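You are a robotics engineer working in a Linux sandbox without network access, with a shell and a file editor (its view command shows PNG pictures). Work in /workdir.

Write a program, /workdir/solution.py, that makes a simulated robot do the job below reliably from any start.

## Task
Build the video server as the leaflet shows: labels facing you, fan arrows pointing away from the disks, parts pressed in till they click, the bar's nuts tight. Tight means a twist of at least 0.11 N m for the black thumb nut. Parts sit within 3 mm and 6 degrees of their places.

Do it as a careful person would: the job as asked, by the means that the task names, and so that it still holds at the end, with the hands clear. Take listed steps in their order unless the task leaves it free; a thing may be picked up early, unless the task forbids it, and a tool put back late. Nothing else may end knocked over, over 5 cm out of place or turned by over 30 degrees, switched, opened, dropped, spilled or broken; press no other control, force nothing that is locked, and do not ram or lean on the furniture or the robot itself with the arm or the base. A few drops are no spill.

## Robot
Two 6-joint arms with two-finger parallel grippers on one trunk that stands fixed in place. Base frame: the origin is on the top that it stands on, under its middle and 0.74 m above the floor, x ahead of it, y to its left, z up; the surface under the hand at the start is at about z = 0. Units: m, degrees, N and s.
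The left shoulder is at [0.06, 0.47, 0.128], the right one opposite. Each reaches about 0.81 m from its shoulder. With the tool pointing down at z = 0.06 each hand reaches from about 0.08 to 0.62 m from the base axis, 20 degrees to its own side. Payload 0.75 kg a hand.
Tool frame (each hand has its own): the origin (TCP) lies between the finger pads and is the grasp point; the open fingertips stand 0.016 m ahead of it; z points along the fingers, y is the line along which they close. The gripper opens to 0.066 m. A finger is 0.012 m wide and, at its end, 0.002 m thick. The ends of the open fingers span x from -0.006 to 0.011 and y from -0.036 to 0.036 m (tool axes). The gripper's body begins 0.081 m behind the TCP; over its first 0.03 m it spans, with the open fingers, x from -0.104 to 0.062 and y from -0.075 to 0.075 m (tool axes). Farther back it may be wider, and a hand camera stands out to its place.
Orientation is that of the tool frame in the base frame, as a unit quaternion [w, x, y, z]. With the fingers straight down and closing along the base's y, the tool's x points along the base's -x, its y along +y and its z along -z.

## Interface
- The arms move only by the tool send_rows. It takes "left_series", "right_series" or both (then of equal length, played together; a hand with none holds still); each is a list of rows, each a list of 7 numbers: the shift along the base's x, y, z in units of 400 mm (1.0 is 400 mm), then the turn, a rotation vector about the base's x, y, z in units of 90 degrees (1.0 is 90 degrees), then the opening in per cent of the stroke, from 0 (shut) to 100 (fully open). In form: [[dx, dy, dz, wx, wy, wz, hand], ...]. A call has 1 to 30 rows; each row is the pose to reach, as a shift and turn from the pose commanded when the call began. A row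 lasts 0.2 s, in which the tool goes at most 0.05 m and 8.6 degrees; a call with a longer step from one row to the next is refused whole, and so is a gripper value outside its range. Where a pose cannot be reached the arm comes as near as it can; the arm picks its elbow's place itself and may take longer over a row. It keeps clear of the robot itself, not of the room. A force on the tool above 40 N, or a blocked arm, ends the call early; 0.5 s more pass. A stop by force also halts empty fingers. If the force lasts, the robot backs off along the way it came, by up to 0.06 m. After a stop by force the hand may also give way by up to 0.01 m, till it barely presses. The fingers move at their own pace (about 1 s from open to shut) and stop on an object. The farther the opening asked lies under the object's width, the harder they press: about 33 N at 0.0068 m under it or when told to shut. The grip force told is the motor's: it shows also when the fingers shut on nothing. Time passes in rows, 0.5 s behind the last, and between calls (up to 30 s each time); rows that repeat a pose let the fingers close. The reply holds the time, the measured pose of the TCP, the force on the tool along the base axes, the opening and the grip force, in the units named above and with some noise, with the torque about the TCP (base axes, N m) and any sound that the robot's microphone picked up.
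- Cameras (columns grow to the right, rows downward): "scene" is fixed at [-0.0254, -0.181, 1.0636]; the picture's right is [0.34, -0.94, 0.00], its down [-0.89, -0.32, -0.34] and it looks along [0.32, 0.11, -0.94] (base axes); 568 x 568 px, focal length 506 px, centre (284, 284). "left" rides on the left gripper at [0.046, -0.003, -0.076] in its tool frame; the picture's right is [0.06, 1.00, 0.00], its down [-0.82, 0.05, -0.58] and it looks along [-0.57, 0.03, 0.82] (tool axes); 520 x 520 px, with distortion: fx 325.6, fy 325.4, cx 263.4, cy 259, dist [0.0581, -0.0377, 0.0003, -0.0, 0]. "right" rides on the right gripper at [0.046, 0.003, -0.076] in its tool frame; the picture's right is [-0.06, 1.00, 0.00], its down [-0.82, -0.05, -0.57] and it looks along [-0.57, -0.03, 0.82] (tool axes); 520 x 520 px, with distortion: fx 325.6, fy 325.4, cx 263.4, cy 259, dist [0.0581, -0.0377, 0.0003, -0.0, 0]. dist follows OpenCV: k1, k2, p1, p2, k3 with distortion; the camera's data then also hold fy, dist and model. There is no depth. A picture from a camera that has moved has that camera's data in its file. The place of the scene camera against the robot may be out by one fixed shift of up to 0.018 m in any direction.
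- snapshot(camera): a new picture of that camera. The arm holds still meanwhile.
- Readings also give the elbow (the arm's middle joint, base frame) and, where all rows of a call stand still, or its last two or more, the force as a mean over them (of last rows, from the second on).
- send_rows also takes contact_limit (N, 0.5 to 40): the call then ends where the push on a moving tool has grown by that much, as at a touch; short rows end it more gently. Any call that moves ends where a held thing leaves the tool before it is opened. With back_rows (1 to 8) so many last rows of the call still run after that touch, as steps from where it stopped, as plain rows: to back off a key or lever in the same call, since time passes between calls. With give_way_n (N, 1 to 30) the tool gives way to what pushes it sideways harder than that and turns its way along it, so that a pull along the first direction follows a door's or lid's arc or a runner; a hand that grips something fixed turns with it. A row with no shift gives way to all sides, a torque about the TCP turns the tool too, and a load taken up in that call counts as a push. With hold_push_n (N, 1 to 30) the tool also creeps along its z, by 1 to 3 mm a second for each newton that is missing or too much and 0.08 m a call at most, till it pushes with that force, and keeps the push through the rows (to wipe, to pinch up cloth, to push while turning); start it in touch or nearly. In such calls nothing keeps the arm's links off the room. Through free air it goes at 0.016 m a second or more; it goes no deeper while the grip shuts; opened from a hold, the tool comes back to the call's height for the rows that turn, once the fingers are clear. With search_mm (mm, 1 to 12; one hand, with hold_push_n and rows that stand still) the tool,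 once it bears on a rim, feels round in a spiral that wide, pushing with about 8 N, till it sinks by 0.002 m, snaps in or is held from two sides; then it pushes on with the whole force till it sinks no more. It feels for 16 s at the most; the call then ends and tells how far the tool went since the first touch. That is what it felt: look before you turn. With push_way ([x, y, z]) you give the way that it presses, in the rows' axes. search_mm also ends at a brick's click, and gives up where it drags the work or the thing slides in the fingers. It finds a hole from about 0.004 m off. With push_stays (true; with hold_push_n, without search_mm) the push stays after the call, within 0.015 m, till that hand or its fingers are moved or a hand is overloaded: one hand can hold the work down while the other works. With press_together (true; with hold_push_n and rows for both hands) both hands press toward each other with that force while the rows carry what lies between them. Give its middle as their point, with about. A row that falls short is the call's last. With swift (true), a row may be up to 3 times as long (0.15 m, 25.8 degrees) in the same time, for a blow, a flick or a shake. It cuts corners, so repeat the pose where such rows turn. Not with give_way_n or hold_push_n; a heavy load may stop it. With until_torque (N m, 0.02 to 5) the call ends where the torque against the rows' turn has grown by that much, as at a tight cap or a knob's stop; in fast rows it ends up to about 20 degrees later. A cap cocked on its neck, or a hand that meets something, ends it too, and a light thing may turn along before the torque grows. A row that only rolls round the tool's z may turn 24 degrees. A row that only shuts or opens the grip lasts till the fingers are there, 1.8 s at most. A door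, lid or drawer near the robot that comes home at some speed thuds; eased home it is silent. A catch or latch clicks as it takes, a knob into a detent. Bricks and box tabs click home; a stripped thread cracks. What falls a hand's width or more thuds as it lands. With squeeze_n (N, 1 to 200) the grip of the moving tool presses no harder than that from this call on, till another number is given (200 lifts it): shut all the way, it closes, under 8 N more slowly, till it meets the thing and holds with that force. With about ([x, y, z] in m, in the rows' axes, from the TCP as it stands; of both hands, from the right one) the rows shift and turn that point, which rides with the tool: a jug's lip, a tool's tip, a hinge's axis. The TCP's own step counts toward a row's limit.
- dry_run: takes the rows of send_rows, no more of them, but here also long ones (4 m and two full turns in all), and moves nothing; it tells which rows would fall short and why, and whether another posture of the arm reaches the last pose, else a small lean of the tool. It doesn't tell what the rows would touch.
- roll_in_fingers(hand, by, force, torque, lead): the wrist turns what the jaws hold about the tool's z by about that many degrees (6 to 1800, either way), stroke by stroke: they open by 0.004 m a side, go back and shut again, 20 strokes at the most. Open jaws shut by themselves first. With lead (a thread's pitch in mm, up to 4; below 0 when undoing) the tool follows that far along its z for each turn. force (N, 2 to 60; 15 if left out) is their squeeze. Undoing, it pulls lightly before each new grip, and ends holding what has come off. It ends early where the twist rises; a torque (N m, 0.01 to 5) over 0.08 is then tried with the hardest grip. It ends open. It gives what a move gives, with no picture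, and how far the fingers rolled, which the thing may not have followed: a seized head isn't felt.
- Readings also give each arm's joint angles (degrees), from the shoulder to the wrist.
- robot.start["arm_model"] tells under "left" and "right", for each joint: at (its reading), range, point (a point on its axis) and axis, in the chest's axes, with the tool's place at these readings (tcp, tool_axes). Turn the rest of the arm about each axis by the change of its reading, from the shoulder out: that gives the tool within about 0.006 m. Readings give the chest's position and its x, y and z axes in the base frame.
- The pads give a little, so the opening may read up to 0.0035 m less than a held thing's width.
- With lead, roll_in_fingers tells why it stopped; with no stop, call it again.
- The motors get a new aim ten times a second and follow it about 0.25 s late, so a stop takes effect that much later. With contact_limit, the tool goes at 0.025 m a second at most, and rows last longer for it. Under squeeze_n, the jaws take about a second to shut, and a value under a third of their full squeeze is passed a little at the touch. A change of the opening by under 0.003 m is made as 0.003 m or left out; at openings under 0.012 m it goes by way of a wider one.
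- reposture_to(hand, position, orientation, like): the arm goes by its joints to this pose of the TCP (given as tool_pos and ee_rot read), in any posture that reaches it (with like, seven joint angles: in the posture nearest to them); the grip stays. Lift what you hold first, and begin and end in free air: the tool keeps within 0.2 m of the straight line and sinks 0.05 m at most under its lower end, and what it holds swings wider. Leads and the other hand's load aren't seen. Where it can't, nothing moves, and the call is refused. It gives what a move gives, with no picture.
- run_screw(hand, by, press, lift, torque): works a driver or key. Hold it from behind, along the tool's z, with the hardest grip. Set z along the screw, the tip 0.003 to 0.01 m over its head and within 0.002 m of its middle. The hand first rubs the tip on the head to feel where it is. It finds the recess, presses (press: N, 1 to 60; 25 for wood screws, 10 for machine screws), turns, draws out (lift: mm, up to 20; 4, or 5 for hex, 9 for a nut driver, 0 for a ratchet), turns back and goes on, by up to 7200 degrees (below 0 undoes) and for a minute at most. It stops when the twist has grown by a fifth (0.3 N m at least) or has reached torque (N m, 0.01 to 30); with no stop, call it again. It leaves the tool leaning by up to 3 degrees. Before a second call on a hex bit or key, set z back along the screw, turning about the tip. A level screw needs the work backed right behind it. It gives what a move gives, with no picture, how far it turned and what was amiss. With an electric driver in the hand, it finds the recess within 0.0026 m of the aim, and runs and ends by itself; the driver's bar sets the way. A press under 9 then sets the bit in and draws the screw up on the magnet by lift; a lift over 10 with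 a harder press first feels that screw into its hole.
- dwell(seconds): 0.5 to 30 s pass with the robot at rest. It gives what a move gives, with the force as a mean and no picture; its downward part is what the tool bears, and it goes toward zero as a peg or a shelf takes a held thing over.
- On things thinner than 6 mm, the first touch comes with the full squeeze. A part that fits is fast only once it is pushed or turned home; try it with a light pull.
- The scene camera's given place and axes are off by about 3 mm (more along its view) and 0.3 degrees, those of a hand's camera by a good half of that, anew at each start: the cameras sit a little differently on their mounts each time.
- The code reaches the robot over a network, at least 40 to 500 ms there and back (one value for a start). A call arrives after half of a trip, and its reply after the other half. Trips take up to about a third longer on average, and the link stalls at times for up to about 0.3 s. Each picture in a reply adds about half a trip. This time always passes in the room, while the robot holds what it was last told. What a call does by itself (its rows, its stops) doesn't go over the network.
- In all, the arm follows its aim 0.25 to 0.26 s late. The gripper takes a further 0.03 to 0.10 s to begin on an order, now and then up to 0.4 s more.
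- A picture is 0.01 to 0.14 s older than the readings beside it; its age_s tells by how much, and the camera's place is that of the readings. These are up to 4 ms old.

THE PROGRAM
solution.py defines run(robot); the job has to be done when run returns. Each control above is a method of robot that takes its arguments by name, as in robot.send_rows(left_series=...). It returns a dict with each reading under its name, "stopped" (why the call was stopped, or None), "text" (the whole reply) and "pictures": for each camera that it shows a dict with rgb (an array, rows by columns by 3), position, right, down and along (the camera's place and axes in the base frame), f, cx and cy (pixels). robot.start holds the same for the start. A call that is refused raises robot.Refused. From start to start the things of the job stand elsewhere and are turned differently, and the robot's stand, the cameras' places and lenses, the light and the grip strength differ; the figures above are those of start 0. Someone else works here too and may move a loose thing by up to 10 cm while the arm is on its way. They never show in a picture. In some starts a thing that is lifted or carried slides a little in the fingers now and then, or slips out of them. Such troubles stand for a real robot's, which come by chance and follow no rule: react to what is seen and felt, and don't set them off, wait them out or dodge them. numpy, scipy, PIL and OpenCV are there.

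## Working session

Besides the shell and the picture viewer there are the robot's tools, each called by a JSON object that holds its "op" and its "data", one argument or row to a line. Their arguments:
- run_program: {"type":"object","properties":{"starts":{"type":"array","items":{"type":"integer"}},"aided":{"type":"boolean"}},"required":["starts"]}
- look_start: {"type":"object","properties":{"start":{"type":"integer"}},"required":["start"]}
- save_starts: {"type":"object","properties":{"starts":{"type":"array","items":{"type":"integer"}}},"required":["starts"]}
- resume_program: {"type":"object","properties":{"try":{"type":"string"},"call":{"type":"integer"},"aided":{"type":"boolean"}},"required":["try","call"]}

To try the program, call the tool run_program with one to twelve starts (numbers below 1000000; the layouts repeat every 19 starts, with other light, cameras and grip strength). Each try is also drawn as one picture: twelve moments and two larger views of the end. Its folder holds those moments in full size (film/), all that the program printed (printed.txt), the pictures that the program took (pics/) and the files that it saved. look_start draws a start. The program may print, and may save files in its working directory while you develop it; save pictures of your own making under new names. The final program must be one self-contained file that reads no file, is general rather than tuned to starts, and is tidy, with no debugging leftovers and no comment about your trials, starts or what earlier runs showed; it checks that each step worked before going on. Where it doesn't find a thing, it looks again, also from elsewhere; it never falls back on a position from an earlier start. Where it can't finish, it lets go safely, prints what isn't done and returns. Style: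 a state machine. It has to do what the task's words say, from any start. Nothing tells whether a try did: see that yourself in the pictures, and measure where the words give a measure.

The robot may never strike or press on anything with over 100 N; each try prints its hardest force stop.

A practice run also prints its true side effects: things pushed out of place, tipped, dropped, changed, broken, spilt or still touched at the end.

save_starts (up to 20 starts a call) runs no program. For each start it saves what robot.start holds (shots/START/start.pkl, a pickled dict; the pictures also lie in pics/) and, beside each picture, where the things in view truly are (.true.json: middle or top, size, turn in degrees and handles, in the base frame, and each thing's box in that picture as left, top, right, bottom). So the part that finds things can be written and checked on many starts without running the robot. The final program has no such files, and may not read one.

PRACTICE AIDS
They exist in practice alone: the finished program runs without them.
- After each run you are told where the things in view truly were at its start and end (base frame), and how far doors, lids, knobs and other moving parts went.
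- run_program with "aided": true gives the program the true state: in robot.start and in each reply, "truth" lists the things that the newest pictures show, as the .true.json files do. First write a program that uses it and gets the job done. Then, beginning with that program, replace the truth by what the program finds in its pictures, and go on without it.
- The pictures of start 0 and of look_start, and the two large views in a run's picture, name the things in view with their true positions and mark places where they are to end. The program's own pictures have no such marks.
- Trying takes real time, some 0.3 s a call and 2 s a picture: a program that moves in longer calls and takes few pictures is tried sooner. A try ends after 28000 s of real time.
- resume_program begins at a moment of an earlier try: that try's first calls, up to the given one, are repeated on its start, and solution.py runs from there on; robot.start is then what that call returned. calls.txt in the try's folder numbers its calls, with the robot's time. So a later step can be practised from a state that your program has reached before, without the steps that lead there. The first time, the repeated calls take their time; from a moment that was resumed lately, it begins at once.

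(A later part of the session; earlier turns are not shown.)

```bash
cd /workdir; wc -l src/*.py dev/*.py; cat src/a_math.py src/b_solids.py
```

```text
    92 src/a_math.py
    95 src/b_solids.py
   190 src/c_models.py
   258 src/d_vision.py
   119 src/e_kinematics.py
    98 src/f_relief.py
   410 src/g_arm.py
   170 src/h_kinds.py
   238 src/i_finding.py
   129 src/j_planning.py
    22 dev/cal4.py
    32 dev/calmodel.py
    32 dev/fake.py
    21 dev/find_test.py
    47 dev/fingerfit.py
    41 dev/fiterr.py
    23 dev/geo.py
    14 dev/grip.py
    25 dev/harness.py
    42 dev/kin.py
    30 dev/lagdata.py
    18 dev/lagfit.py
    22 dev/lib.py
    32 dev/loc.py
    39 dev/plan_test.py
    22 dev/rec.py
    63 dev/refine.py
    70 dev/sfm.py
     7 dev/show.py
    18 dev/surveys.py
    36 dev/t_lag.py
    56 dev/t_nut.py
    69 dev/t_phys1.py
    84 dev/t_phys2.py
    21 dev/t_survey.py
    64 dev/views.py
  2749 total
import collections
import copy
import functools
import os

os.environ.setdefault("OPENBLAS_NUM_THREADS", "1")

import cv2
import numpy as np
from scipy.spatial.transform import Rotation

cv2.setNumThreads(1)


# ----------------------------------------------------------------------------
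# Poses: 4 x 4 matrices, lengths in mm, angles in degrees
# ----------------------------------------------------------------------------

rad, deg, norm, inv = np.radians, np.degrees, np.linalg.norm, np.linalg.inv
X, Y, Z = np.eye(3)


def shift(x=0.0, y=0.0, z=0.0):
    pose = np.eye(4)
    pose[:3, 3] = x, y, z
    return pose


def turn(vector):
    pose = np.eye(4)
    pose[:3, :3] = cv2.Rodrigues(rad(np.asarray(vector, float)))[0]
    return pose


def rx(angle):
    return turn(angle * X)


def ry(angle):
    return turn(angle * Y)


def rz(angle):
    return turn(angle * Z)


def turn_of(pose):
    return deg(Rotation.from_matrix(pose[:3, :3]).as_rotvec())


def yaw_of(vector):
    return deg(np.arctan2(vector[1], vector[0]))


def wrap(angle, period=360):
    return (angle + period / 2) % period - period / 2


def unit(vector):
    return vector / np.maximum(norm(vector, axis=-1, keepdims=True), 1e-9)


def apply(pose, points):
    return np.asarray(points, float) @ pose[:3, :3].T + pose[:3, 3]


def placed(pose, point):
    """The pose with its origin put at the point."""
    pose = pose.copy()
    pose[:3, 3] = point
    return pose


def nudged(pose, step):
    """The pose shifted and turned about its own origin, in the outer axes."""
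    return placed(turn(step[3:]) @ pose, pose[:3, 3] + step[:3])


def step_between(a, b):
    """The step with which nudged(a, step) is b."""
    return np.r_[b[:3, 3] - a[:3, 3], turn_of(b @ inv(a))]


def gap_between(a, b):
    step = step_between(a, b)
    return norm(step[:3]), norm(step[3:])


def spread(*sigmas):
    return np.diag(np.square(np.array(sigmas, float)))


# ----------------------------------------------------------------------------
# Shapes made of convex solids
# ----------------------------------------------------------------------------

class Solid:
    """A convex solid between two matching polygons."""

    def __init__(self, low, high, colour, smooth=False):
        n = len(low)
        self.corners = np.vstack([low, high]).astype(float)
        self.colour = np.array(colour, float)
        faces = [(i, (i + 1) % n, n + (i + 1) % n, n + i) for i in range(n)]
        faces += [range(n), range(n, 2 * n)]
        middle = self.corners.mean(0)
        planes = []
        for face in faces:
            points = self.corners[list(face)]
            normal = unit(np.cross(points, np.roll(points, -1, 0)).sum(0))
            normal *= np.sign(normal @ (points.mean(0) - middle))
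            planes.append(np.r_[normal, normal @ points.mean(0)])
        self.planes = np.array(planes)
        self.edges = []
        for i in range(n):
            j = (i + 1) % n
            self.edges += [(i, j, i, n, False), (n + i, n + j, i, n + 1, False),
                           (j, n + j, i, j, smooth)]

    def outward(self):
        """Where a thin solid faces, away from the origin."""
        return np.eye(3)[np.ptp(self.corners, axis=0).argmin()] * np.sign(self.corners.mean(0))


def prism(outline, span, colour, axis=2, smooth=False):
    """An outline in the two other axes, drawn out along the given axis."""
    low, high = (np.insert(np.array(outline, float), axis, end, 1) for end in span)
    return Solid(low, high, colour, smooth)


def box(xs, ys, zs, colour):
    outline = [(xs[0], ys[0]), (xs[1], ys[0]), (xs[1], ys[1]), (xs[0], ys[1])]
    return prism(outline, zs, colour)


def rod(centre, diameter, span, colour, axis=2):
    angles = np.linspace(0, 2 * np.pi, 20, endpoint=False)
    outline = np.c_[np.cos(angles), np.sin(angles)] * diameter * 0.504 + centre
    return prism(outline, span, colour, axis, smooth=True)


def around(centre, size):
    return centre - size / 2, centre + size / 2


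def walls(xs, ys, zs, thickness, colour):
    """Four walls with these outer bounds."""
    inner = xs[0] + thickness, xs[1] - thickness
    return [box((xs[0], inner[0]), ys, zs, colour), box((inner[1], xs[1]), ys, zs, colour),
            box(inner, (ys[0], ys[0] + thickness), zs, colour),
            box(inner, (ys[1] - thickness, ys[1]), zs, colour)]


class Shape:
    """Solids, with points sampled along their edges. Those in plain only hide others.
    Marks are thin solids that tell the sides of a part apart, the most telling one first."""

    def __init__(self, solids, spacing=2.0, plain=(), marks=()):
        solids, self.marks = [*marks, *solids], marks
        self.solids = solids + list(plain)
        self.corners = np.vstack([s.corners for s in self.solids])
        self.starts = np.cumsum([0] + [len(s.corners) for s in self.solids[:-1]])
        self.low, self.high = self.corners.min(0), self.corners.max(0)
        rows = [np.zeros((0, 14))]
        for k, solid in enumerate(solids):
            for i, j, f, g, smooth in solid.edges:
                a, b = solid.corners[[i, j]]
                if norm(b - a) < 0.5:
                    continue
                n = max(1, int(norm(b - a) / spacing))
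                points = a + np.outer((np.arange(n) + 0.5) / n, b - a)
                rest = np.r_[unit(b - a), solid.planes[f, :3], solid.planes[g, :3], smooth, k]
                rows.append(np.c_[points, np.tile(rest, (n, 1))])
        rows = np.vstack(rows)
        self.points, self.tangents = rows[:, :3], rows[:, 3:6]
        self.sides, self.smooth = rows[:, 6:12].reshape(-1, 2, 3), rows[:, 12] > 0
        self.outward = np.array([mark.outward() for mark in marks] + [np.zeros(3)] * len(solids))
        self.outward = self.outward[rows[:, 13].astype(int)]


class Body:
    """A shape at a pose."""

    def __init__(self, shape, pose):
        self.shape, self.pose = shape, pose
```

```bash
cd /workdir; cat src/c_models.py src/h_kinds.py
```

```text
# ----------------------------------------------------------------------------
# The kit. Its frame lies on the table under the middle of the chassis, x away
# from the robot and y toward the disks. A part's frame lies in its middle, with
# the kit's axes when the part is built in.
# ----------------------------------------------------------------------------

TABLE, BOARD, STEEL, WHITE = (58, 80, 100), (132, 130, 122), (128, 128, 126), (190, 185, 172)
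BLACK, SOOT, GREEN, ORANGE = (34, 32, 33), (12, 12, 12), (26, 76, 36), (170, 80, 28)
LEAF, GOLD = (40, 110, 55), (110, 85, 30)
PURPLE, METAL, HOLDER = (90, 45, 125), (158, 155, 146), (125, 124, 120)
DISK_COLOURS = {"red": (150, 38, 36), "yellow": (185, 140, 22), "green": (40, 125, 58), "blue": (32, 68, 135)}
UNKNOWN = (np.nan,) * 3

BOARD_X, BOARD_Y, BOARD_TOP, FLOOR, PCB = (-130, 170), (-380, 380), 8.0, 15.8, 17.7
MAINBOARD, BACKPLANE = ((-96, 95), (-146, -34)), ((-72, 72), (30, 138))
PCB_Y, CPU_X, PIN_SPAN = -90.0, -64.2, 36.0
MEMORY_XS, CARD_X, POWER_X = (-16.0, 12.0), 42.0, 78.0
FAN_XS, FAN_Y = (-42.0, 42.0), -6.0
DISK_XS, DISK_Y = (-54.0, -18.0, 18.0, 54.0), 84.0
STUD_X, POST_TOP, STUD_TOP = 84.1, 93.6, 107.7
PIN_STANDS, STAND_TOP = ((135.3, -290.3), (135.3, -340.3)), 17.7
MEMORY_RACKS, CARD_RACK, BAR_RACK = ((-55, -305), (-13, -305)), (32, -310), (10, 205)
DISK_RACKS = ((-50, 305), (-5, 305), (40, 305), (85, 305))


def channels(x, y, length, width, depth, zs, wall, colour):
    """Two facing U's that take the ends of a flat part; the length is over their backs."""
    solids = []
    for end in (-1, 1):
        back = y + end * length / 2
        solids.append(box(around(x, width), sorted((back, back - end * wall)), zs, colour))
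        solids += [box(around(x + side * (width - wall) / 2, wall),
                       sorted((back - end * wall, back - end * depth)), zs, colour) for side in (-1, 1)]
    return solids


def chassis_shape():
    solids = [box((-100.5, 100.5), (148.4, 155.2), (BOARD_TOP, 78.1), BLACK),
              box((-100, 100), (-151, -148), (BOARD_TOP, 68.3), (105, 110, 105)),
              box(*MAINBOARD, (FLOOR, PCB), GREEN), box(*BACKPLANE, (FLOOR, PCB), GREEN),
              box(around(CPU_X, 27.8), around(PCB_Y, 27.8), (PCB, 20.9), (150, 135, 112))]
    solids += walls(around(CPU_X, 44.8), around(PCB_Y, 44.8), (PCB, 25.3), 1.5, WHITE)
    plain = [box((-100, 100), (-150, 150), (BOARD_TOP, FLOOR), STEEL)]
    for side in (-1, 1):
        socket, stud = (CPU_X, PCB_Y + side * PIN_SPAN), (side * STUD_X, DISK_Y)
        solids += [rod(socket, 9.5, (PCB, 25.6), WHITE), rod(socket, 4.1, (25.6, 25.65), SOOT),
                   rod(stud, 4.9, (POST_TOP, STUD_TOP), (160, 145, 110)),
                   rod(stud, 10.4, (POST_TOP - 0.1, POST_TOP), METAL),
                   box(around(side * 98.4, 2), (-148, 150), (BOARD_TOP, 27.9), STEEL)]
        plain.append(rod(stud, 8.9, (FLOOR, POST_TOP - 0.1), (90, 110, 95)))
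    for x, length in (*((x, 68) for x in MEMORY_XS), (CARD_X, 92)):
        solids.append(box(around(x, 8.1), around(PCB_Y, length), (PCB, 24), BLACK))
        solids += channels(x, PCB_Y, length + 5.8, 7.3, 6, (PCB, 34.8), 2, WHITE)
    solids += walls(around(POWER_X, 32.5), around(PCB_Y, 97.5), (PCB, 27.8), 3, BLACK)
    for x in FAN_XS:
        solids += walls(around(x, 65.9), around(FAN_Y, 30.8), (FLOOR, 30.9), 2.6, BLACK)
    for x in DISK_XS:
        solids += [box(around(x, 10.5), (DISK_Y - 39, DISK_Y - 6), (PCB, 23), BLACK),
                   box(around(x, 9.5), (DISK_Y + 0.4, DISK_Y + 40), (PCB, 22.6), BLACK)]
        solids += channels(x, DISK_Y, 106, 20.7, 12.8, (PCB, 56), 2.6, BLACK)
    return Shape(solids, 3.0, plain)


def tray_shape():
    """The board that the kit lies on, with its racks."""
    solids = [box(BOARD_X, BOARD_Y, (0, BOARD_TOP), BOARD)]
    for x, y, length in ((-100.2, -205, 27.4), (-100.2, 205, 22.3), (-80.2, -305.2, 37.6), (-80.2, 305.1, 32.4)):
        solids.append(box(around(x, 10.6), around(y, length), (BOARD_TOP, 8.1), (175, 172, 160)))
    for stand in PIN_STANDS:
        solids += [rod(stand, 12.4, (BOARD_TOP, STAND_TOP), HOLDER),
                   rod(stand, 4.6, (STAND_TOP, STAND_TOP + 0.05), (60, 60, 58))]
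    plain = [box(around(BAR_RACK[0] + side * 60, 5), around(BAR_RACK[1], 26), (BOARD_TOP, 17), HOLDER)
             for side in (-1, 1)]
    for rack in MEMORY_RACKS:
        plain += channels(*rack, 74, 7, 6, (BOARD_TOP, 25), 2, HOLDER)
    plain += channels(*CARD_RACK, 98, 7, 6, (BOARD_TOP, 28), 2, HOLDER)
    for rack in DISK_RACKS:
        plain += channels(*rack, 106, 21, 12, (BOARD_TOP, 30), 2.5, HOLDER)
    return Shape(solids, 3.0, plain)


def disk_shape(colour):
    return Shape([box((-7.5, 7.5), (-50, 50), (-32, 38), colour)], plain=[box((-2, 2), (4, 38), (-38, -32), BLACK)],
                 marks=[box((-7.55, -7.5), (-31, 31), (-7.7, 32.2), (170, 168, 165)),
                        box((-5.7, 5.7), (-44, -27.8), (38, 38.05), WHITE)])


def memory_shape():
    solids = [box((-0.8, 0.8), (-34, 34), (-11, 15), LEAF), box((-0.8, 0.8), (-34, 34), (-15, -11), GOLD)]
    solids += [box((-2, 2), around(y * 15.5, 9.8), (-4.1, 5.1), BLACK) for y in (-1.5, -0.5, 0.5, 1.5)]
    return Shape(solids, 1.5, marks=[box((-0.85, -0.8), (-29.5, 0.6), (5.3, 14.2), WHITE)])


def card_shape():
    solids = [box((-0.8, 0.8), (-46, 46), (-21, 26), PURPLE), box((-0.8, 0.8), (-46, 46), (-26, -21), GOLD)]
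    solids += [box((-5, 5), around(side * 27, 13.8), (-1.2, 11.2), (165, 130, 40)) for side in (-1, 1)]
    solids += [box((-2, 2), around(y * 23.8, 10), (-15.7, -6.6), BLACK) for y in (-1.5, -0.5, 0.5, 1.5)]
    return Shape(solids, 1.5, marks=[box((-0.85, -0.8), (-42, -15), (15, 24), WHITE)])


def power_shape():
    return Shape([box((-13, 13), (-46, 46), (-23, 23), ORANGE)],
                 marks=[box((-9, 9), (-39.5, 39.5), (23, 23.05), (105, 50, 20)),
                        box((-13.05, -13), (-33, 33), (-2, 18.4), WHITE)])


def fan_shape():
    return Shape([box((-30, 30), (-12.5, 12.5), (-30, 30), BLACK)], 1.5,
                 marks=[prism([(-11.2, -1), (0, -11.2), (11.2, -1)], (30, 30.05), WHITE),
                        box((-4.5, 4.5), (-1, 10), (30, 30.05), WHITE),
                        rod((0, 0), 21.8, (-12.6, -12.5), (185, 185, 182), axis=1)])


def sink_shape():
    base, lug = -8.0, -6.5
    solids = [box((-20, 20), (-20, 20), (-14, base), METAL)]
    solids += [box(around((k - 4.5) * 4.33, 1.3), (-20, 20), (base, 14), (175, 172, 165)) for k in range(10)]
    for side in (-1, 1):
        solids += [box((-9.3, 9.3), sorted((side * 20, side * 43)), (lug - 3, lug), METAL),
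                   rod((0, side * PIN_SPAN), 4.2, (lug, lug + 0.05), (45, 42, 38))]
    return Shape(solids, 1.5, [box((-19, 19), (-18.5, 18.5), (base, 6), (65, 62, 58))])


def bar_shape():
    solids = [box((-93, 93), (-9, 9), (-3, 3), (170, 170, 160))]
    solids += [rod((side * STUD_X, 0), 5.9, (3, 3.05), (70, 70, 66)) for side in (-1, 1)]
    return Shape(solids)


CHASSIS, TRAY = chassis_shape(), tray_shape()
TABLE_TOP = Shape([], plain=[box((-420, 420), (-700, 700), (-20, 0), TABLE)])
DISKS = {name: disk_shape(colour) for name, colour in DISK_COLOURS.items()}
MEMORY, CARD, POWER, FAN, SINK, BAR = (
    memory_shape(), card_shape(), power_shape(), fan_shape(), sink_shape(), bar_shape())
PIN = Shape([rod((0, 0), 13, (-1.5, 10.5), WHITE), rod((0, 0), 4, (-10.5, -1.5), WHITE)], 1.2)
NUT = Shape([rod((0, 0), 19.5, (-6, 6), BLACK), rod((0, 0), 5.5, (-6.05, 6.05), SOOT)])
LEAFLET = Shape([prism([(0, 0), (144, 263), (147, 261), (4, 0)], (-212, 212), (175, 165, 150), axis=1)], 3.0,
                [box((4, 175), (-212, 212), (0, 3), UNKNOWN)])
LEAFLET_PLACE = shift(200, 10, 0)
UNSURVEYED = Shape([], plain=[box((-480, 540), (-720, 720), (0, 95), UNKNOWN),
                              prism([(165, 0), (325, 300), (540, 300), (540, 0)], (-270, 290), UNKNOWN, axis=1)])
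WALLS = Shape([], plain=[box((0, 160), (-100, 1400), (0, 500), UNKNOWN), box((-900, 0), (-160, 0), (0, 500), UNKNOWN)])
WALLS_PLACE = shift(385, -585, 0)

# The robot's own mounts, in its base frame.
STAND = Shape([], plain=[rod((0, 0), 100, (0, 110), UNKNOWN), rod((-10, 0), 55, (0, 500), UNKNOWN),
                         *(solid for y in (-470, 470) for solid in (
                             rod((60, y), 215, (0, 15), UNKNOWN), rod((60, y), 140, (0, 170), UNKNOWN)))])


# ----------------------------------------------------------------------------
# The hand, in the tool frame
# ----------------------------------------------------------------------------

STROKE, TIP = 66.0, np.array([3.8, 0.0, 16.0])
FINGER_SECTIONS = ((16, -0.9, 8.5, -0.1, 0.5), (-20, -14.1, 20.4, 3.6, 18), (-40, -22, 27, 5.5, 24),
                   (-52, -25, 30, 6, 25), (-78, -22, 25, 6, 25))


def finger_solids(width, colour, grown=0.0):
    solids = []
    for side in (-1, 1):
        rings = [[(x, side * (width / 2 + y), z) for x, y in
                  ((low - grown, inner - grown), (high + grown, inner - grown),
                   (high + grown, outer + grown), (low - grown, outer + grown))]
                 for z, low, high, inner, outer in FINGER_SECTIONS]
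        solids += [Solid(a, b, colour) for a, b in zip(rings, rings[1:])]
    return solids


@functools.lru_cache(32)
def finger_mask(width):
    """The fingers as something that hides what lies behind them."""
    return Shape([], plain=finger_solids(width, UNKNOWN, grown=0.5))


def fingertip_shape(width):
    """The fingers with edges to fit at their ends."""
    ends = finger_solids(width, BLACK)[::len(FINGER_SECTIONS) - 1]
    return Shape(ends, 1.0, finger_solids(width + 1, UNKNOWN)[1:len(FINGER_SECTIONS) - 1]
                 + finger_solids(width + 1, UNKNOWN)[len(FINGER_SECTIONS):])


HAND_BODY = [box((-21, 25), (-76, 76), (-101, -76), BLACK), box((25, 62), (-13, 13), (-95, -74), BLACK),
             box((-40, 14), (-25, 25), (-140, -88), BLACK), box((-42, 40), (-35, 35), (-215, -135), BLACK),
             prism([(-110, -97), (-92, -97), (-40, -118), (-40, -136), (-78, -141), (-120, -122)],
                   (-25, 25), BLACK, axis=1)]
BACKDROP = Body(Shape([], plain=[box((-400, 400), (-400, 400), (60, 70), (170, 180, 185))]), np.eye(4))


# ----------------------------------------------------------------------------
# The sorts of part: how they rest, are gripped and go in
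# ----------------------------------------------------------------------------

SAME = (np.eye(4),)
HALF_TURNS = (np.eye(4), rz(180))
BRICK_TURNS = (np.eye(4), rz(180), rx(180), ry(180))
SQUARE_TURNS = tuple(flip @ ry(angle) for flip in HALF_TURNS for angle in range(0, 360, 90))
ROUND_TURNS = tuple(rz(angle) for angle in range(0, 360, 15))
FACES = (Z, -Z, X, -X, Y, -Y)

Hold = collections.namedtuple("Hold", "axis width point outward span aside depth", defaults=(Z, 30, 3.0, 6.0))
Hold.__doc__ = """Grips that close along an axis, from within span of the outward direction. The point
lies that far aside of the tool's axis and that deep between the fingers."""
Fitting = collections.namedtuple("Fitting", "entry end force lean")
Fitting.__doc__ = """Heights over the seat at which a part meets the rim and comes to rest, the force
that clicks it in, and how far the hand may lean meanwhile."""


def upright(up):
    """The least turn that brings this direction of a part to the top."""
    return rx(180) if up[2] < -0.999 else turn(unit(np.cross(up, Z)) * deg(np.arccos(min(up[2], 1))))


class Kind:
    """Turns that are alike leave a part as it is; twins differ only by its marks. Ups are
    its sides that can be on top as it rests."""

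    def __init__(self, name, shape, colour, holds, fitting, ups=(Z,), alike=SAME, twins=SAME, racks=(),
                 weight=0.3, least_share=0.4):
        self.name, self.shape, self.colour, self.fitting = name, shape, colour, fitting
        self.least_share = least_share
        self.ups, self.alike, self.twins, self.racks, self.weight = ups, np.array(alike), twins, racks, weight
        self.skin = skin([solid for solid in shape.solids if solid not in shape.marks], 5)
        self.size = shape.high - shape.low
        grips, widths = [], []
        for hold in holds:
            for axis in (hold.axis, -hold.axis):
                frame = shift(*hold.point)
                frame[:3, :3] = np.c_[np.cross(hold.outward, axis), axis, -hold.outward]
                for angle in np.arange(-hold.span, hold.span + 1, 5 if hold.span < 50 else 7.5):
                    grips.append(frame @ ry(angle) @ shift(-hold.aside, 0, hold.depth - TIP[2]))
                    widths.append(hold.width)
        self.grips, self.widths = np.array(grips), np.array(widths)

    def outlines(self):
        """Attitudes at rest that differ in outline."""
        kept, same = [], np.array([a @ b for a in self.alike for b in self.twins])
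        for attitude in (yaw @ upright(up) for up in self.ups for yaw in ROUND_TURNS):
            if not kept or np.abs(np.array(kept)[:, None] - attitude @ same).max((2, 3)).min() > 0.05:
                kept.append(attitude)
        return kept


def disk_kind(name):
    return Kind(name + " disk", DISKS[name], DISK_COLOURS[name], [Hold(X, 15, (0, 0, 30))], Fitting(32.3, 0, 32, 25),
                (), twins=HALF_TURNS, racks=[shift(*rack, 46.3) for rack in DISK_RACKS], weight=2.0)


HEAT_SINK = Kind("heat sink", SINK, (95, 92, 88), [Hold(X, 40, (0, 0, 6))], Fitting(4.4, 0, 0, 20),
                 alike=HALF_TURNS, weight=0.8, least_share=0.6)
PUSH_PIN = Kind("push pin", PIN, WHITE, [Hold(Y, 13, (0, 0, 5.5), span=142.5, aside=3.8, depth=2.6)], Fitting(9, 0, 18, 55),
                (X, -Z), ROUND_TURNS, racks=[shift(*stand, STAND_TOP + 1.5) for stand in PIN_STANDS],
                weight=0, least_share=0.72)
MEMORY_MODULE = Kind("memory module", MEMORY, LEAF, [Hold(X, 4, (0, 0, 5))], Fitting(17.1, 0, 18, 20),
                     (), twins=HALF_TURNS, racks=[shift(*rack, 23) for rack in MEMORY_RACKS], weight=0.1)
POWER_CARD = Kind("camera power card", CARD, PURPLE, [Hold(X, 1.6, (0, 0, 12))], Fitting(17.1, 0, 20, 20),
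                  (), twins=HALF_TURNS, racks=[shift(*CARD_RACK, 34)])
POWER_MODULE = Kind("power module", POWER, ORANGE,
                    [Hold(X, 26, 10 * side * Z, side * Z, 90) for side in (1, -1)]
                    + [Hold(Z, 46, 4 * face + 8 * end, unit(face + end), 60) for face in (X, -X) for end in (Y, -Y)],
                    Fitting(10.1, 0, 18, 50), FACES, twins=BRICK_TURNS, weight=1.2, least_share=0.6)
CASE_FAN = Kind("case fan", FAN, BLACK,
                [Hold(Y, 25, 18 * side, side, 45) for side in FACES[:4]]
                + [Hold(np.cross(Y, side), 60, 4 * face + 12 * side, unit(face + side), 52.5)
                   for face in (Y, -Y) for side in FACES[:4]],
                Fitting(15.1, 0, 22, 50), FACES, twins=SQUARE_TURNS, weight=0.5, least_share=0.55)
CLAMP_BAR = Kind("disk clamp bar", BAR, (170, 170, 160), [Hold(Y, 18, (0, 0, 4), span=20)], Fitting(14.1, 0, 0, 20),
                 alike=BRICK_TURNS, racks=[shift(*BAR_RACK, 20)])
THUMB_NUT = Kind("thumb nut", NUT, BLACK, [Hold(Y, 19.5, (0, 0, 4.5), span=45, aside=0.5)], Fitting(8.4, 4.6, 0, 11),
                 (Z, X), [flip @ yaw for flip in (np.eye(4), rx(180)) for yaw in ROUND_TURNS],
                 weight=0, least_share=0.72)

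# The leaflet's steps: each part and its seat in the chassis.
STEPS = [(HEAT_SINK, shift(CPU_X, PCB_Y, 34.7)),
         *((PUSH_PIN, shift(CPU_X, PCB_Y + side * PIN_SPAN, 29.8)) for side in (-1, 1)),
         *((MEMORY_MODULE, shift(x, PCB_Y, PCB + 15)) for x in MEMORY_XS),
         (POWER_CARD, shift(CARD_X, PCB_Y, PCB + 26)),
         (POWER_MODULE, shift(POWER_X, PCB_Y, PCB + 23)),
         *((CASE_FAN, shift(x, FAN_Y, FLOOR + 30)) for x in FAN_XS[::-1]),
         *((disk_kind(name), shift(x, DISK_Y, PCB + 38)) for name, x in zip(DISK_COLOURS, DISK_XS)),
         (CLAMP_BAR, shift(0, DISK_Y, POST_TOP + 3)),
         *((THUMB_NUT, shift(side * STUD_X, DISK_Y, 105.3)) for side in (-1, 1))]


class Part(Body):
    """A part that has been found. Its carrier is the tray if it is in a rack, and the
    chassis once it is built in."""

    def __init__(self, kind, pose, carrier=None):
        super().__init__(kind.shape, pose)
        self.kind, self.carrier, self.in_hand = kind, carrier, None
        self.views, self.share, self.turned_right = [], 0.0, len(kind.twins) == 1


# ----------------------------------------------------------------------------
# What is known to be on the table
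# ----------------------------------------------------------------------------

class World:
    """The kit, its surroundings and the parts found so far, in the kit's frame."""

    def __init__(self):
        self.chassis, self.tray, self.table = (Body(shape, np.eye(4)) for shape in (CHASSIS, TRAY, TABLE_TOP))
        self.kit = [self.chassis, self.tray]
        self.leaflet, self.walls = Body(LEAFLET, LEAFLET_PLACE), Body(WALLS, WALLS_PLACE)
        self.stand = Body(STAND, shift(-310, 5, 0))
        self.unsurveyed, self.clutter = [Body(UNSURVEYED, np.eye(4))], None
        self.parts, self.reliefs = [], {}

    def fixtures(self):
        return [self.chassis, self.tray, self.table, self.leaflet, self.walls, self.stand]

    def bodies(self):
        return self.fixtures() + self.parts

    def loose(self, kind):
        return [part for part in self.parts if part.kind is kind and part.carrier is not self.chassis]

    def move(self, carrier, pose):
        motion = pose @ inv(carrier.pose)
        for body in [carrier, *(part for part in self.parts if part.carrier is carrier)]:
            body.pose = motion @ body.pose

    def relief(self, *without):
        loose = [body for body in self.parts + self.unsurveyed if body not in without]
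        return self.kept_relief(loose, self.kept_relief(self.fixtures(), self.clutter))

    def kept_relief(self, bodies, ground=None):
        key = ground, *((body.shape, body.pose.tobytes()) for body in bodies)
        self.reliefs[key] = self.reliefs.pop(key, None) or Relief(bodies, ground)
        if len(self.reliefs) > 5:
            del self.reliefs[next(iter(self.reliefs))]
        return self.reliefs[key]

    def floor(self, points):
        """The height of the table or the tray under some points."""
        x, y, _ = np.moveaxis(apply(inv(self.tray.pose), points), -1, 0)
        return BOARD_TOP * ((x > BOARD_X[0]) & (x < BOARD_X[1]) & (y > BOARD_Y[0]) & (y < BOARD_Y[1]))

    def settled(self, kind, pose):
        """The pose in which a part rests near this one: flat, or leaning on the tray's edge."""
        up = max(kind.ups or [Z], key=lambda up: pose[2, :3] @ up)
        if kind is PUSH_PIN and abs(pose[2, 2]) < 0.7:
            pose, up = pose @ rz(yaw_of(pose[2])), X
        flat = placed(upright(pose[:3, :3] @ up) @ pose, pose[:3, 3] * [1, 1, 0])
        points = apply(flat, kind.skin)
        lowest = points[:, 2].min()
        sole = points[points[:, 2] < lowest + 0.1]
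        floor = self.floor(sole)
        if np.ptp(floor) == 0 or kind.size.max() < 30:
            return shift(z=np.median(floor) - lowest) @ flat
        slopes = np.stack(np.meshgrid(*[np.linspace(-0.36, 0.36, 37)] * 2), -1).reshape(-1, 2)
        heights = (floor - slopes @ (sole[:, :2] - flat[:2, 3]).T).max(1)
        best = (heights + 0.1 * norm(slopes, axis=1)).argmin()
        tilt = inv(upright(unit(np.r_[-slopes[best], 1])))
        return placed(tilt @ flat, flat[:3, 3] + Z * (heights[best] - lowest / tilt[2, 2]))
```

```bash
cd /workdir; cat src/d_vision.py src/f_relief.py
```

```text
# ----------------------------------------------------------------------------
# Pictures, and fitting shapes to their edges
# ----------------------------------------------------------------------------

class View:
    """A picture with its lens, the camera's pose and what is known to be in it: the
    scenery, and the riders, whose poses are given in the camera's frame."""

    def __init__(self, picture, pose, scenery=(), riders=()):
        self.rgb, self.pose, self.scenery, self.riders = picture["rgb"], pose, scenery, riders
        self.focal = np.array([picture["f"], picture.get("fy", picture["f"])], float)
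        self.centre = np.array([picture["cx"], picture["cy"]], float)
        self.lens = np.array(picture.get("dist", np.zeros(5)), float)
        self.size = np.array(self.rgb.shape[1::-1])

    def scene(self, bodies=()):
        return [*bodies, *(body for body in self.scenery if body not in bodies),
                *(Body(rider.shape, self.pose @ rider.pose) for rider in self.riders)]

    def bend(self, xy):
        x, y = xy[..., 0], xy[..., 1]
        k1, k2, p1, p2, k3 = self.lens
        r = np.minimum(x * x + y * y, 1.8)
        radial = 1 + r * (k1 + r * (k2 + r * k3))
        return np.stack([x * radial + 2 * p1 * x * y + p2 * (r + 2 * x * x),
                         y * radial + 2 * p2 * x * y + p1 * (r + 2 * y * y)], -1)

    def pixels(self, xy):
        return self.bend(xy) * self.focal + self.centre

    def slopes(self, pixels):
        bent = (np.asarray(pixels, float) - self.centre) / self.focal
        xy = bent
        for _ in range(4):
            xy = xy + bent - self.bend(xy)
        return xy

    def project(self, points):
        local = apply(inv(self.pose), points)
        return self.pixels(local[..., :2] / np.maximum(local[..., 2:], 1.0))

    def inside(self, pixels, margin=0):
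        return np.all((pixels >= margin) & (pixels <= self.size - 1 - margin), -1)

    def rays(self, pixels):
        xy = self.slopes(pixels)
        return np.concatenate([xy, np.ones_like(xy[..., :1])], -1) @ self.pose[:3, :3].T

    def on_level(self, pixels, height):
        rays, eye = self.rays(pixels), self.pose[:3, 3]
        return eye + rays * (height - eye[2]) / np.minimum(rays[..., 2:], -1e-3)

    def colours(self, pixels, blur):
        """The blurred picture's colours at an array of pixels."""
        flat = pixels.reshape(len(pixels), -1, 2).astype(np.float32)
        low = np.clip([flat[..., k].min() - 3 * blur for k in (0, 1)], 0, self.size - 2).astype(int)
        high = np.clip([flat[..., k].max() + 3 * blur + 2 for k in (0, 1)], 2, self.size).astype(int)
        image = cv2.GaussianBlur(self.rgb[low[1]:high[1], low[0]:high[0]].astype(np.float32), (0, 0), blur)
        values = cv2.remap(image, flat - low.astype(np.float32), None, cv2.INTER_LINEAR, borderMode=cv2.BORDER_REPLICATE)
        return values.reshape(pixels.shape[:-1] + (3,))

    def cast(self, scene, xy):
        """For rays of these slopes: the depth, the body hit and its colour."""
        xy = xy.astype(np.float32)
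        order = np.argsort(xy[:, 0])
        x, y = xy[order].T
        rays = np.stack([x, y, np.ones_like(x)])
        depth = np.full(len(x), np.inf, np.float32)
        hit = np.full(len(x), -1)
        colour = np.full((len(x), 3), np.nan, np.float32)
        for index, body in enumerate(scene):
            shape, local = body.shape, inv(self.pose) @ body.pose
            corners = apply(local, shape.corners)
            flat = corners[:, :2] / np.maximum(corners[:, 2:], 1e-3)
            low, high = np.minimum.reduceat(flat, shape.starts), np.maximum.reduceat(flat, shape.starts)
            ahead = np.maximum.reduceat(corners[:, 2], shape.starts) > 0
            first, last = np.searchsorted(x, low[:, 0]), np.searchsorted(x, high[:, 0])
            for k in np.flatnonzero(ahead & (last > first)):
                band = y[first[k]:last[k]]
                ids = first[k] + np.flatnonzero((band > low[k, 1]) & (band < high[k, 1]))
                if not len(ids):
                    continue
                solid = shape.solids[k]
                normals = solid.planes[:, :3] @ local[:3, :3].T
                offsets = solid.planes[:, 3] + normals @ local[:3, 3]
                front = offsets < 0
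                if not front.any():
                    continue
                nearness = (normals / offsets[:, None]).astype(np.float32) @ rays[:, ids]
                enter, leave = nearness[front].min(0), nearness[~front].max(0, initial=1e-9)
                got = enter > np.maximum(leave, 1 / depth[ids])
                face = nearness[front][:, got].argmin(0)
                shade = 0.7 + 0.3 * solid.planes[front, :3] @ body.pose[2, :3]
                ids = ids[got]
                depth[ids], hit[ids] = 1 / enter[got], index
                colour[ids] = shade[face, None] * solid.colour
        back = np.argsort(order)
        return depth[back], hit[back], colour[back]

    def sees(self, scene, points, slack=1.0):
        local = apply(inv(self.pose), points)
        xy = local[:, :2] / np.maximum(local[:, 2:], 1.0)
        return ((local[:, 2] > 1) & self.inside(self.pixels(xy), 3)
                & (self.cast(scene, xy)[0] > local[:, 2] - slack))


class Edges:
    """How well a picture shows the edges of some bodies, as they are shifted sideways.

    Across each edge the expected run of colours is compared with the picture. The bodies
    are taken to move together, by a step about the pivot."""

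    HALF = 7

    def __init__(self, view, scene, bodies, pivot, reach=5.0, grain=1.0, most=700, marks_only=False):
        self.count = 0
        self.pitch = pitch = 0.5 * grain
        eye, to_camera = view.pose[:3, 3], inv(view.pose)
        points, tangents = [], []
        for body in bodies:
            shape = body.shape
            ways = unit(apply(inv(body.pose), eye) - shape.points)
            facing = np.einsum("nkj,nj->nk", shape.sides, ways) > 0
            shown = np.where(shape.smooth, facing[:, 0] != facing[:, 1], facing.any(1))
            if marks_only:
                shown &= (shape.outward * ways).sum(1) > 0.33
            points.append(apply(body.pose, shape.points[shown]))
            tangents.append(shape.tangents[shown] @ body.pose[:3, :3].T)
        points, tangents = np.vstack(points), np.vstack(tangents)
        ids = np.flatnonzero(view.inside(view.project(points), 3 + 3 * grain))
        ids = ids[np.random.default_rng(0).permutation(len(ids))[:4 * most]]
        ids = ids[view.sees(scene, points[ids], 0.4)][:int(1.6 * most)]
        if not len(ids):
            return
        local, along = apply(to_camera, points[ids]), tangents[ids] @ view.pose[:3, :3]
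        xy = local[:, :2] / local[:, 2:]
        way = unit(along[:, :2] - xy * along[:, 2:])
        across = way[:, ::-1] * [-1, 1]
        pixel = 1 / view.focal[0]

        # The expected profiles, blurred like the picture.
        spots = (np.arange(-self.HALF - 3, self.HALF + 3) + 0.5) * pitch
        colours = view.cast(scene, (xy[:, None] + across[:, None] * spots[:, None] * pixel).reshape(-1, 2))[2]
        jumps = np.diff(colours.reshape(len(ids), -1, 3), axis=1)
        own = norm(jumps[:, self.HALF + 2], axis=1)
        keep = np.flatnonzero((own > 9) & np.isfinite(jumps).all((1, 2)))[:most]
        if not len(keep):
            return
        lag = np.arange(-self.HALF - 2, self.HALF + 3)
        kernel = np.exp(-0.5 * ((lag[2:-2, None] - lag) / 2.2) ** 2)
        window = np.exp(-0.5 * (lag[2:-2] / 4.5) ** 2)
        expected = np.einsum("ij,njc->nic", kernel / kernel[self.HALF].sum(), jumps[keep])
        ids, local, xy, way, across = ids[keep], local[keep], xy[keep], way[keep], across[keep]

        # The profiles in the picture, and their likeness to the expected ones at each shift.
        span = int(np.ceil(reach / pitch))
        spots = (np.arange(-self.HALF - span - 1, self.HALF + span + 1) + 0.5) * pitch * pixel
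        lines = xy[:, None] + across[:, None] * spots[:, None]
        lines = view.pixels(lines)[:, None] + (way[:, None] * np.c_[[-1.2, 0, 1.2]] * grain)[:, :, None]
        seen = view.colours(lines, 0.65 * grain).mean(1)
        seen = np.lib.stride_tricks.sliding_window_view(np.diff(seen, axis=1), 2 * self.HALF + 1, axis=1)
        strength = np.sqrt(np.einsum("nic,i->n", expected ** 2, window))
        energy = np.einsum("nsci,nsci,i->ns", seen, seen, window.astype(np.float32))
        overlap = np.einsum("nsci,nic->ns", seen, (expected * window[:, None]).astype(np.float32))
        floor = 2.5 ** 2 + (0.12 * strength) ** 2
        self.likeness = overlap / strength[:, None] / np.sqrt(energy + floor[:, None])
        self.shifts = np.arange(-span, span + 1) * pitch
        self.weight = np.minimum(own[keep] / 45, 1.0)
        self.count, self.points = len(ids), points[ids]
        pull = np.c_[across, -(across * xy).sum(1)] / local[:, 2:] / pixel @ view.pose[:3, :3].T
        self.jacobian = np.c_[pull, rad(np.cross(self.points - pivot, pull))]

    def likeness_at(self, steps):
        """Each edge's likeness after each of these steps."""
        index = np.rint((self.jacobian @ steps.T - self.shifts[0]) / self.pitch).astype(int)
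        values = np.take_along_axis(self.likeness, np.clip(index, 0, len(self.shifts) - 1), 1)
        return np.where((index >= 0) & (index < len(self.shifts)), values, 0)

    def merit(self, steps):
        return self.weight @ np.maximum(self.likeness_at(steps), 0) ** 2

    def offsets(self, step, sigma):
        """Where each edge is found near its place after the step, and how surely."""
        now = self.jacobian @ step
        odds = np.exp(12 * (self.likeness - 0.55) - 0.5 * ((self.shifts - now[:, None]) / sigma) ** 2)
        total = odds.sum(1) + 1e-12
        found = odds @ self.shifts / total
        return found, self.weight * total / (total + 3) / (1 + ((found - now) / sigma) ** 2)


class Fit:
    """The step that lays edges on a picture, its information, the bias that the prior gave
    it and the share of edges found."""

    def __init__(self, edge_sets, prior, start=None, search=0):
        edge_sets = [e for e in edge_sets if e.count]
        self.step, self.bias, self.information = np.zeros(6), np.zeros(6), np.zeros((6, 6))
        self.share, self.count = 0.0, sum(e.weight.sum() for e in edge_sets)
        if not edge_sets:
            return
        centre = np.zeros(6) if start is None else start
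        stiffness, step = inv(prior), np.zeros(6)
        if search:
            step = self.best_guess(edge_sets, prior, search)
        for sigma in (4, 3, 2.5, 2, 2, 2):
            information, pull = np.zeros((6, 6)), np.zeros(6)
            for e in edge_sets:
                found, weight = e.offsets(step, sigma * e.pitch)
                weight = weight / (1.6 * e.pitch) ** 2 / np.sqrt(1 + e.count / 60)
                information += e.jacobian.T * weight @ e.jacobian
                pull += e.jacobian.T * weight @ found
            step = np.linalg.solve(information + stiffness, pull + stiffness @ centre)
        self.step, self.information = step, information
        self.bias = step - np.linalg.solve(information + 0.02 * stiffness, pull + 0.02 * stiffness @ centre)
        self.share = sum(e.weight @ np.clip(e.likeness_at(step[None])[:, 0] * 2.5 - 0.75, 0, 1)
                         for e in edge_sets) / self.count

    @staticmethod
    def best_guess(edge_sets, prior, tries):
        rng, root = np.random.default_rng(1), np.linalg.cholesky(prior)
        steps = np.vstack([np.zeros(6), rng.normal(size=(tries, 6)) @ root.T])
        for scale in (0.4, 0.2, 0.1, 0):
            merit = sum(e.merit(steps) for e in edge_sets)
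            merit *= 1 - 0.01 * (np.linalg.solve(root, steps.T) ** 2).sum(0)
            best = steps[np.argsort(-merit)[:8]]
            steps = np.vstack([best, np.repeat(best, tries // 16, 0)
                               + scale * rng.normal(size=(8 * (tries // 16), 6)) @ root.T])
        return best[0]


def align(views, bodies, pivot, prior, move_views=False, finest=1.0):
    """Lays the bodies on their edges in the views, from coarse to fine. Moves either the
    bodies together or the views. Returns the last fit, with the whole step."""
    points = np.vstack([apply(body.pose, body.shape.points[::3]) for body in bodies])
    steps = np.linalg.cholesky(prior).T[:, None]
    blur = size = 0.0
    for view in views:
        shown = points[view.inside(view.project(points))]
        if len(shown):
            moved = shown + steps[..., :3] + np.cross(rad(steps[..., 3:]), shown - pivot)
            blur = max(blur, np.median(norm(view.project(moved) - view.project(shown), axis=(0, 2))))
            size = max(size, np.ptp(view.project(shown), axis=0).max())
    grains = [grain for grain, least in ((5, 10), (3, 4.5), (1.8, 1.8))
              if blur > least and finest < grain < size / 14] + [finest]
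    total = np.zeros(6)
    for stage, grain in enumerate(grains):
        reach = 4.5 * grain if stage else np.clip(2.4 * blur, 4 * grain, 45)
        edge_sets = [Edges(view, view.scene(bodies), bodies, pivot, reach, grain, 700 if grain < 2 else 350)
                     for view in views]
        fit = Fit(edge_sets, prior, -total, search=500 if stage == 0 and blur > 1.8 else 0)
        motion = nudged(shift(*pivot), fit.step) @ shift(*-pivot)
        for thing in views if move_views else bodies:
            thing.pose = (inv(motion) if move_views else motion) @ thing.pose
        total, pivot = total + fit.step, apply(inv(motion) if move_views else motion, pivot)
    fit.step = total
    return fit


# ----------------------------------------------------------------------------
# Keeping clear of things: a height map, and points on the hand's skin
# ----------------------------------------------------------------------------

TIGHT, ROOMY, TRAVEL = range(3)


def skin(solids, spacing):
    """Points on the edges and faces of some solids."""
    points = [Shape(solids, spacing).points]
    for solid in solids:
        low, high = solid.corners.min(0), solid.corners.max(0)
        axes = [np.linspace(a, b, int((b - a) / spacing) + 2) for a, b in zip(low, high)]
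        grid = np.stack(np.meshgrid(*axes), -1).reshape(-1, 3)
        depth = (grid @ solid.planes[:, :3].T - solid.planes[:, 3]).max(1)
        points += [grid[(depth < 0.01) & (depth > -0.6 * spacing)], solid.corners]
    points = np.vstack(points)
    return points[np.unique(np.rint(points / (0.7 * spacing)), axis=0, return_index=True)[1]]


@functools.lru_cache(64)
def hand_skin(width):
    """Points on the hand, and how fine a clearance each is given: 0 at the fingertips."""
    fingers = finger_solids(width, BLACK)
    tips, rest = skin(fingers[::len(FINGER_SECTIONS) - 1], 2.8), skin(fingers, 7)
    corners = np.vstack([solid.corners for solid in fingers])
    groups = (np.vstack([tips[tips[:, 2] > -5], corners[corners[:, 2] > 0]]), rest[rest[:, 2] <= -5],
              np.vstack([skin(HAND_BODY, 16), *(solid.corners for solid in HAND_BODY)]))
    return np.vstack(groups).astype(np.float32), np.repeat(range(3), [len(g) for g in groups])


class Relief:
    """The heights of some bodies on a millimetre grid, and the same grown sideways."""

    LOW, SIZE = np.array([-480, -720]), (1020, 1440)
    RADII = (0, 2, 4, 10, 20, 40)
    MAPS = np.array([[1, 2, 3], [2, 3, 4], [3, 3, 4]])
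    HEADROOM = np.array([[0.6, 2.5, 7], [0.6, 4, 12], [10, 10, 16]], np.float32)

    def __init__(self, bodies, ground=None):
        self.heights = np.zeros(self.SIZE, np.uint8) if ground is None else ground.heights.copy()
        for body in bodies:
            for solid in body.shape.solids:
                self.draw(solid, body.pose)

    def draw(self, solid, pose):
        corners = apply(pose, solid.corners)
        flat = corners[:, :2] - self.LOW
        low = np.clip(np.rint(flat.min(0)), 0, self.SIZE).astype(int)
        high = np.clip(np.rint(flat.max(0)) + 1, 0, self.SIZE).astype(int)
        if corners[:, 2].max() < 0.5 or (high <= low).any():
            return
        mask = np.zeros(high - low, np.uint8)
        cv2.fillConvexPoly(mask, cv2.convexHull(np.rint((flat - low)[:, ::-1] * 8).astype(np.int32)), 1, shift=3)
        x, y = np.ogrid[low[0]:high[0], low[1]:high[1]]
        top = np.full(mask.shape, corners[:, 2].max(), np.float32)
        for normal, offset in zip(solid.planes[:, :3] @ pose[:3, :3].T, solid.planes[:, 3]):
            if 0.3 < normal[2] < 0.9999:
                level = offset + normal @ pose[:3, 3] - normal[0] * (x + self.LOW[0]) - normal[1] * (y + self.LOW[1])
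                top = np.minimum(top, level / normal[2])
        window = self.heights[low[0]:high[0], low[1]:high[1]]
        np.maximum(window, np.clip(np.rint(top), 0, 255).astype(np.uint8) * mask, out=window)

    def grown(self):
        kernels = [cv2.getStructuringElement(kind, (3, 3)) for kind in (cv2.MORPH_CROSS, cv2.MORPH_RECT)]
        maps, heights = [self.heights], self.heights
        for radius in range(1, self.RADII[-1] + 1):
            heights = cv2.dilate(heights, kernels[radius % 5 in (2, 4)])
            if radius in self.RADII:
                maps.append(heights)
        return np.array(maps).ravel()

    def height(self, x, y, maps=0):
        i = np.clip((x + (0.5 - float(self.LOW[0]))).astype(np.int32), 0, self.SIZE[0] - 1)
        j = np.clip((y + (0.5 - float(self.LOW[1]))).astype(np.int32), 0, self.SIZE[1] - 1)
        cells = self.grown if np.any(maps) else self.heights.ravel()
        return cells[i * self.SIZE[1] + j + np.int32(self.heights.size) * np.asarray(maps, np.int32)]

    def above(self, poses, points, maps=0, headroom=0):
        """For each pose, how far the lowest of its points lies above the heights."""
        points = np.vstack([points.T, np.ones(len(points))]).astype(np.float32)
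        poses, gaps = np.asarray(poses, np.float32).reshape(-1, 4, 4), [np.zeros(0)]
        for k in range(0, len(poses), 64):
            x, y, z = (poses[k:k + 64, axis] @ points for axis in range(3))
            heights = self.height(x, y, maps)
            gaps.append((z - headroom - np.where(heights == 255, np.float32(400), heights)).min(1))
        return np.concatenate(gaps)

    def admits(self, poses, width, ease):
        """Whether the hand is clear at each of these tool poses."""
        points, kinds = hand_skin(round(width))
        maps, headroom = self.MAPS[ease][kinds], self.HEADROOM[ease][kinds]
        free = self.above(poses, points[::9], maps[::9], headroom[::9]) > 0
        free[free] = self.above(poses[free], points, maps, headroom) > 0
        return free
```

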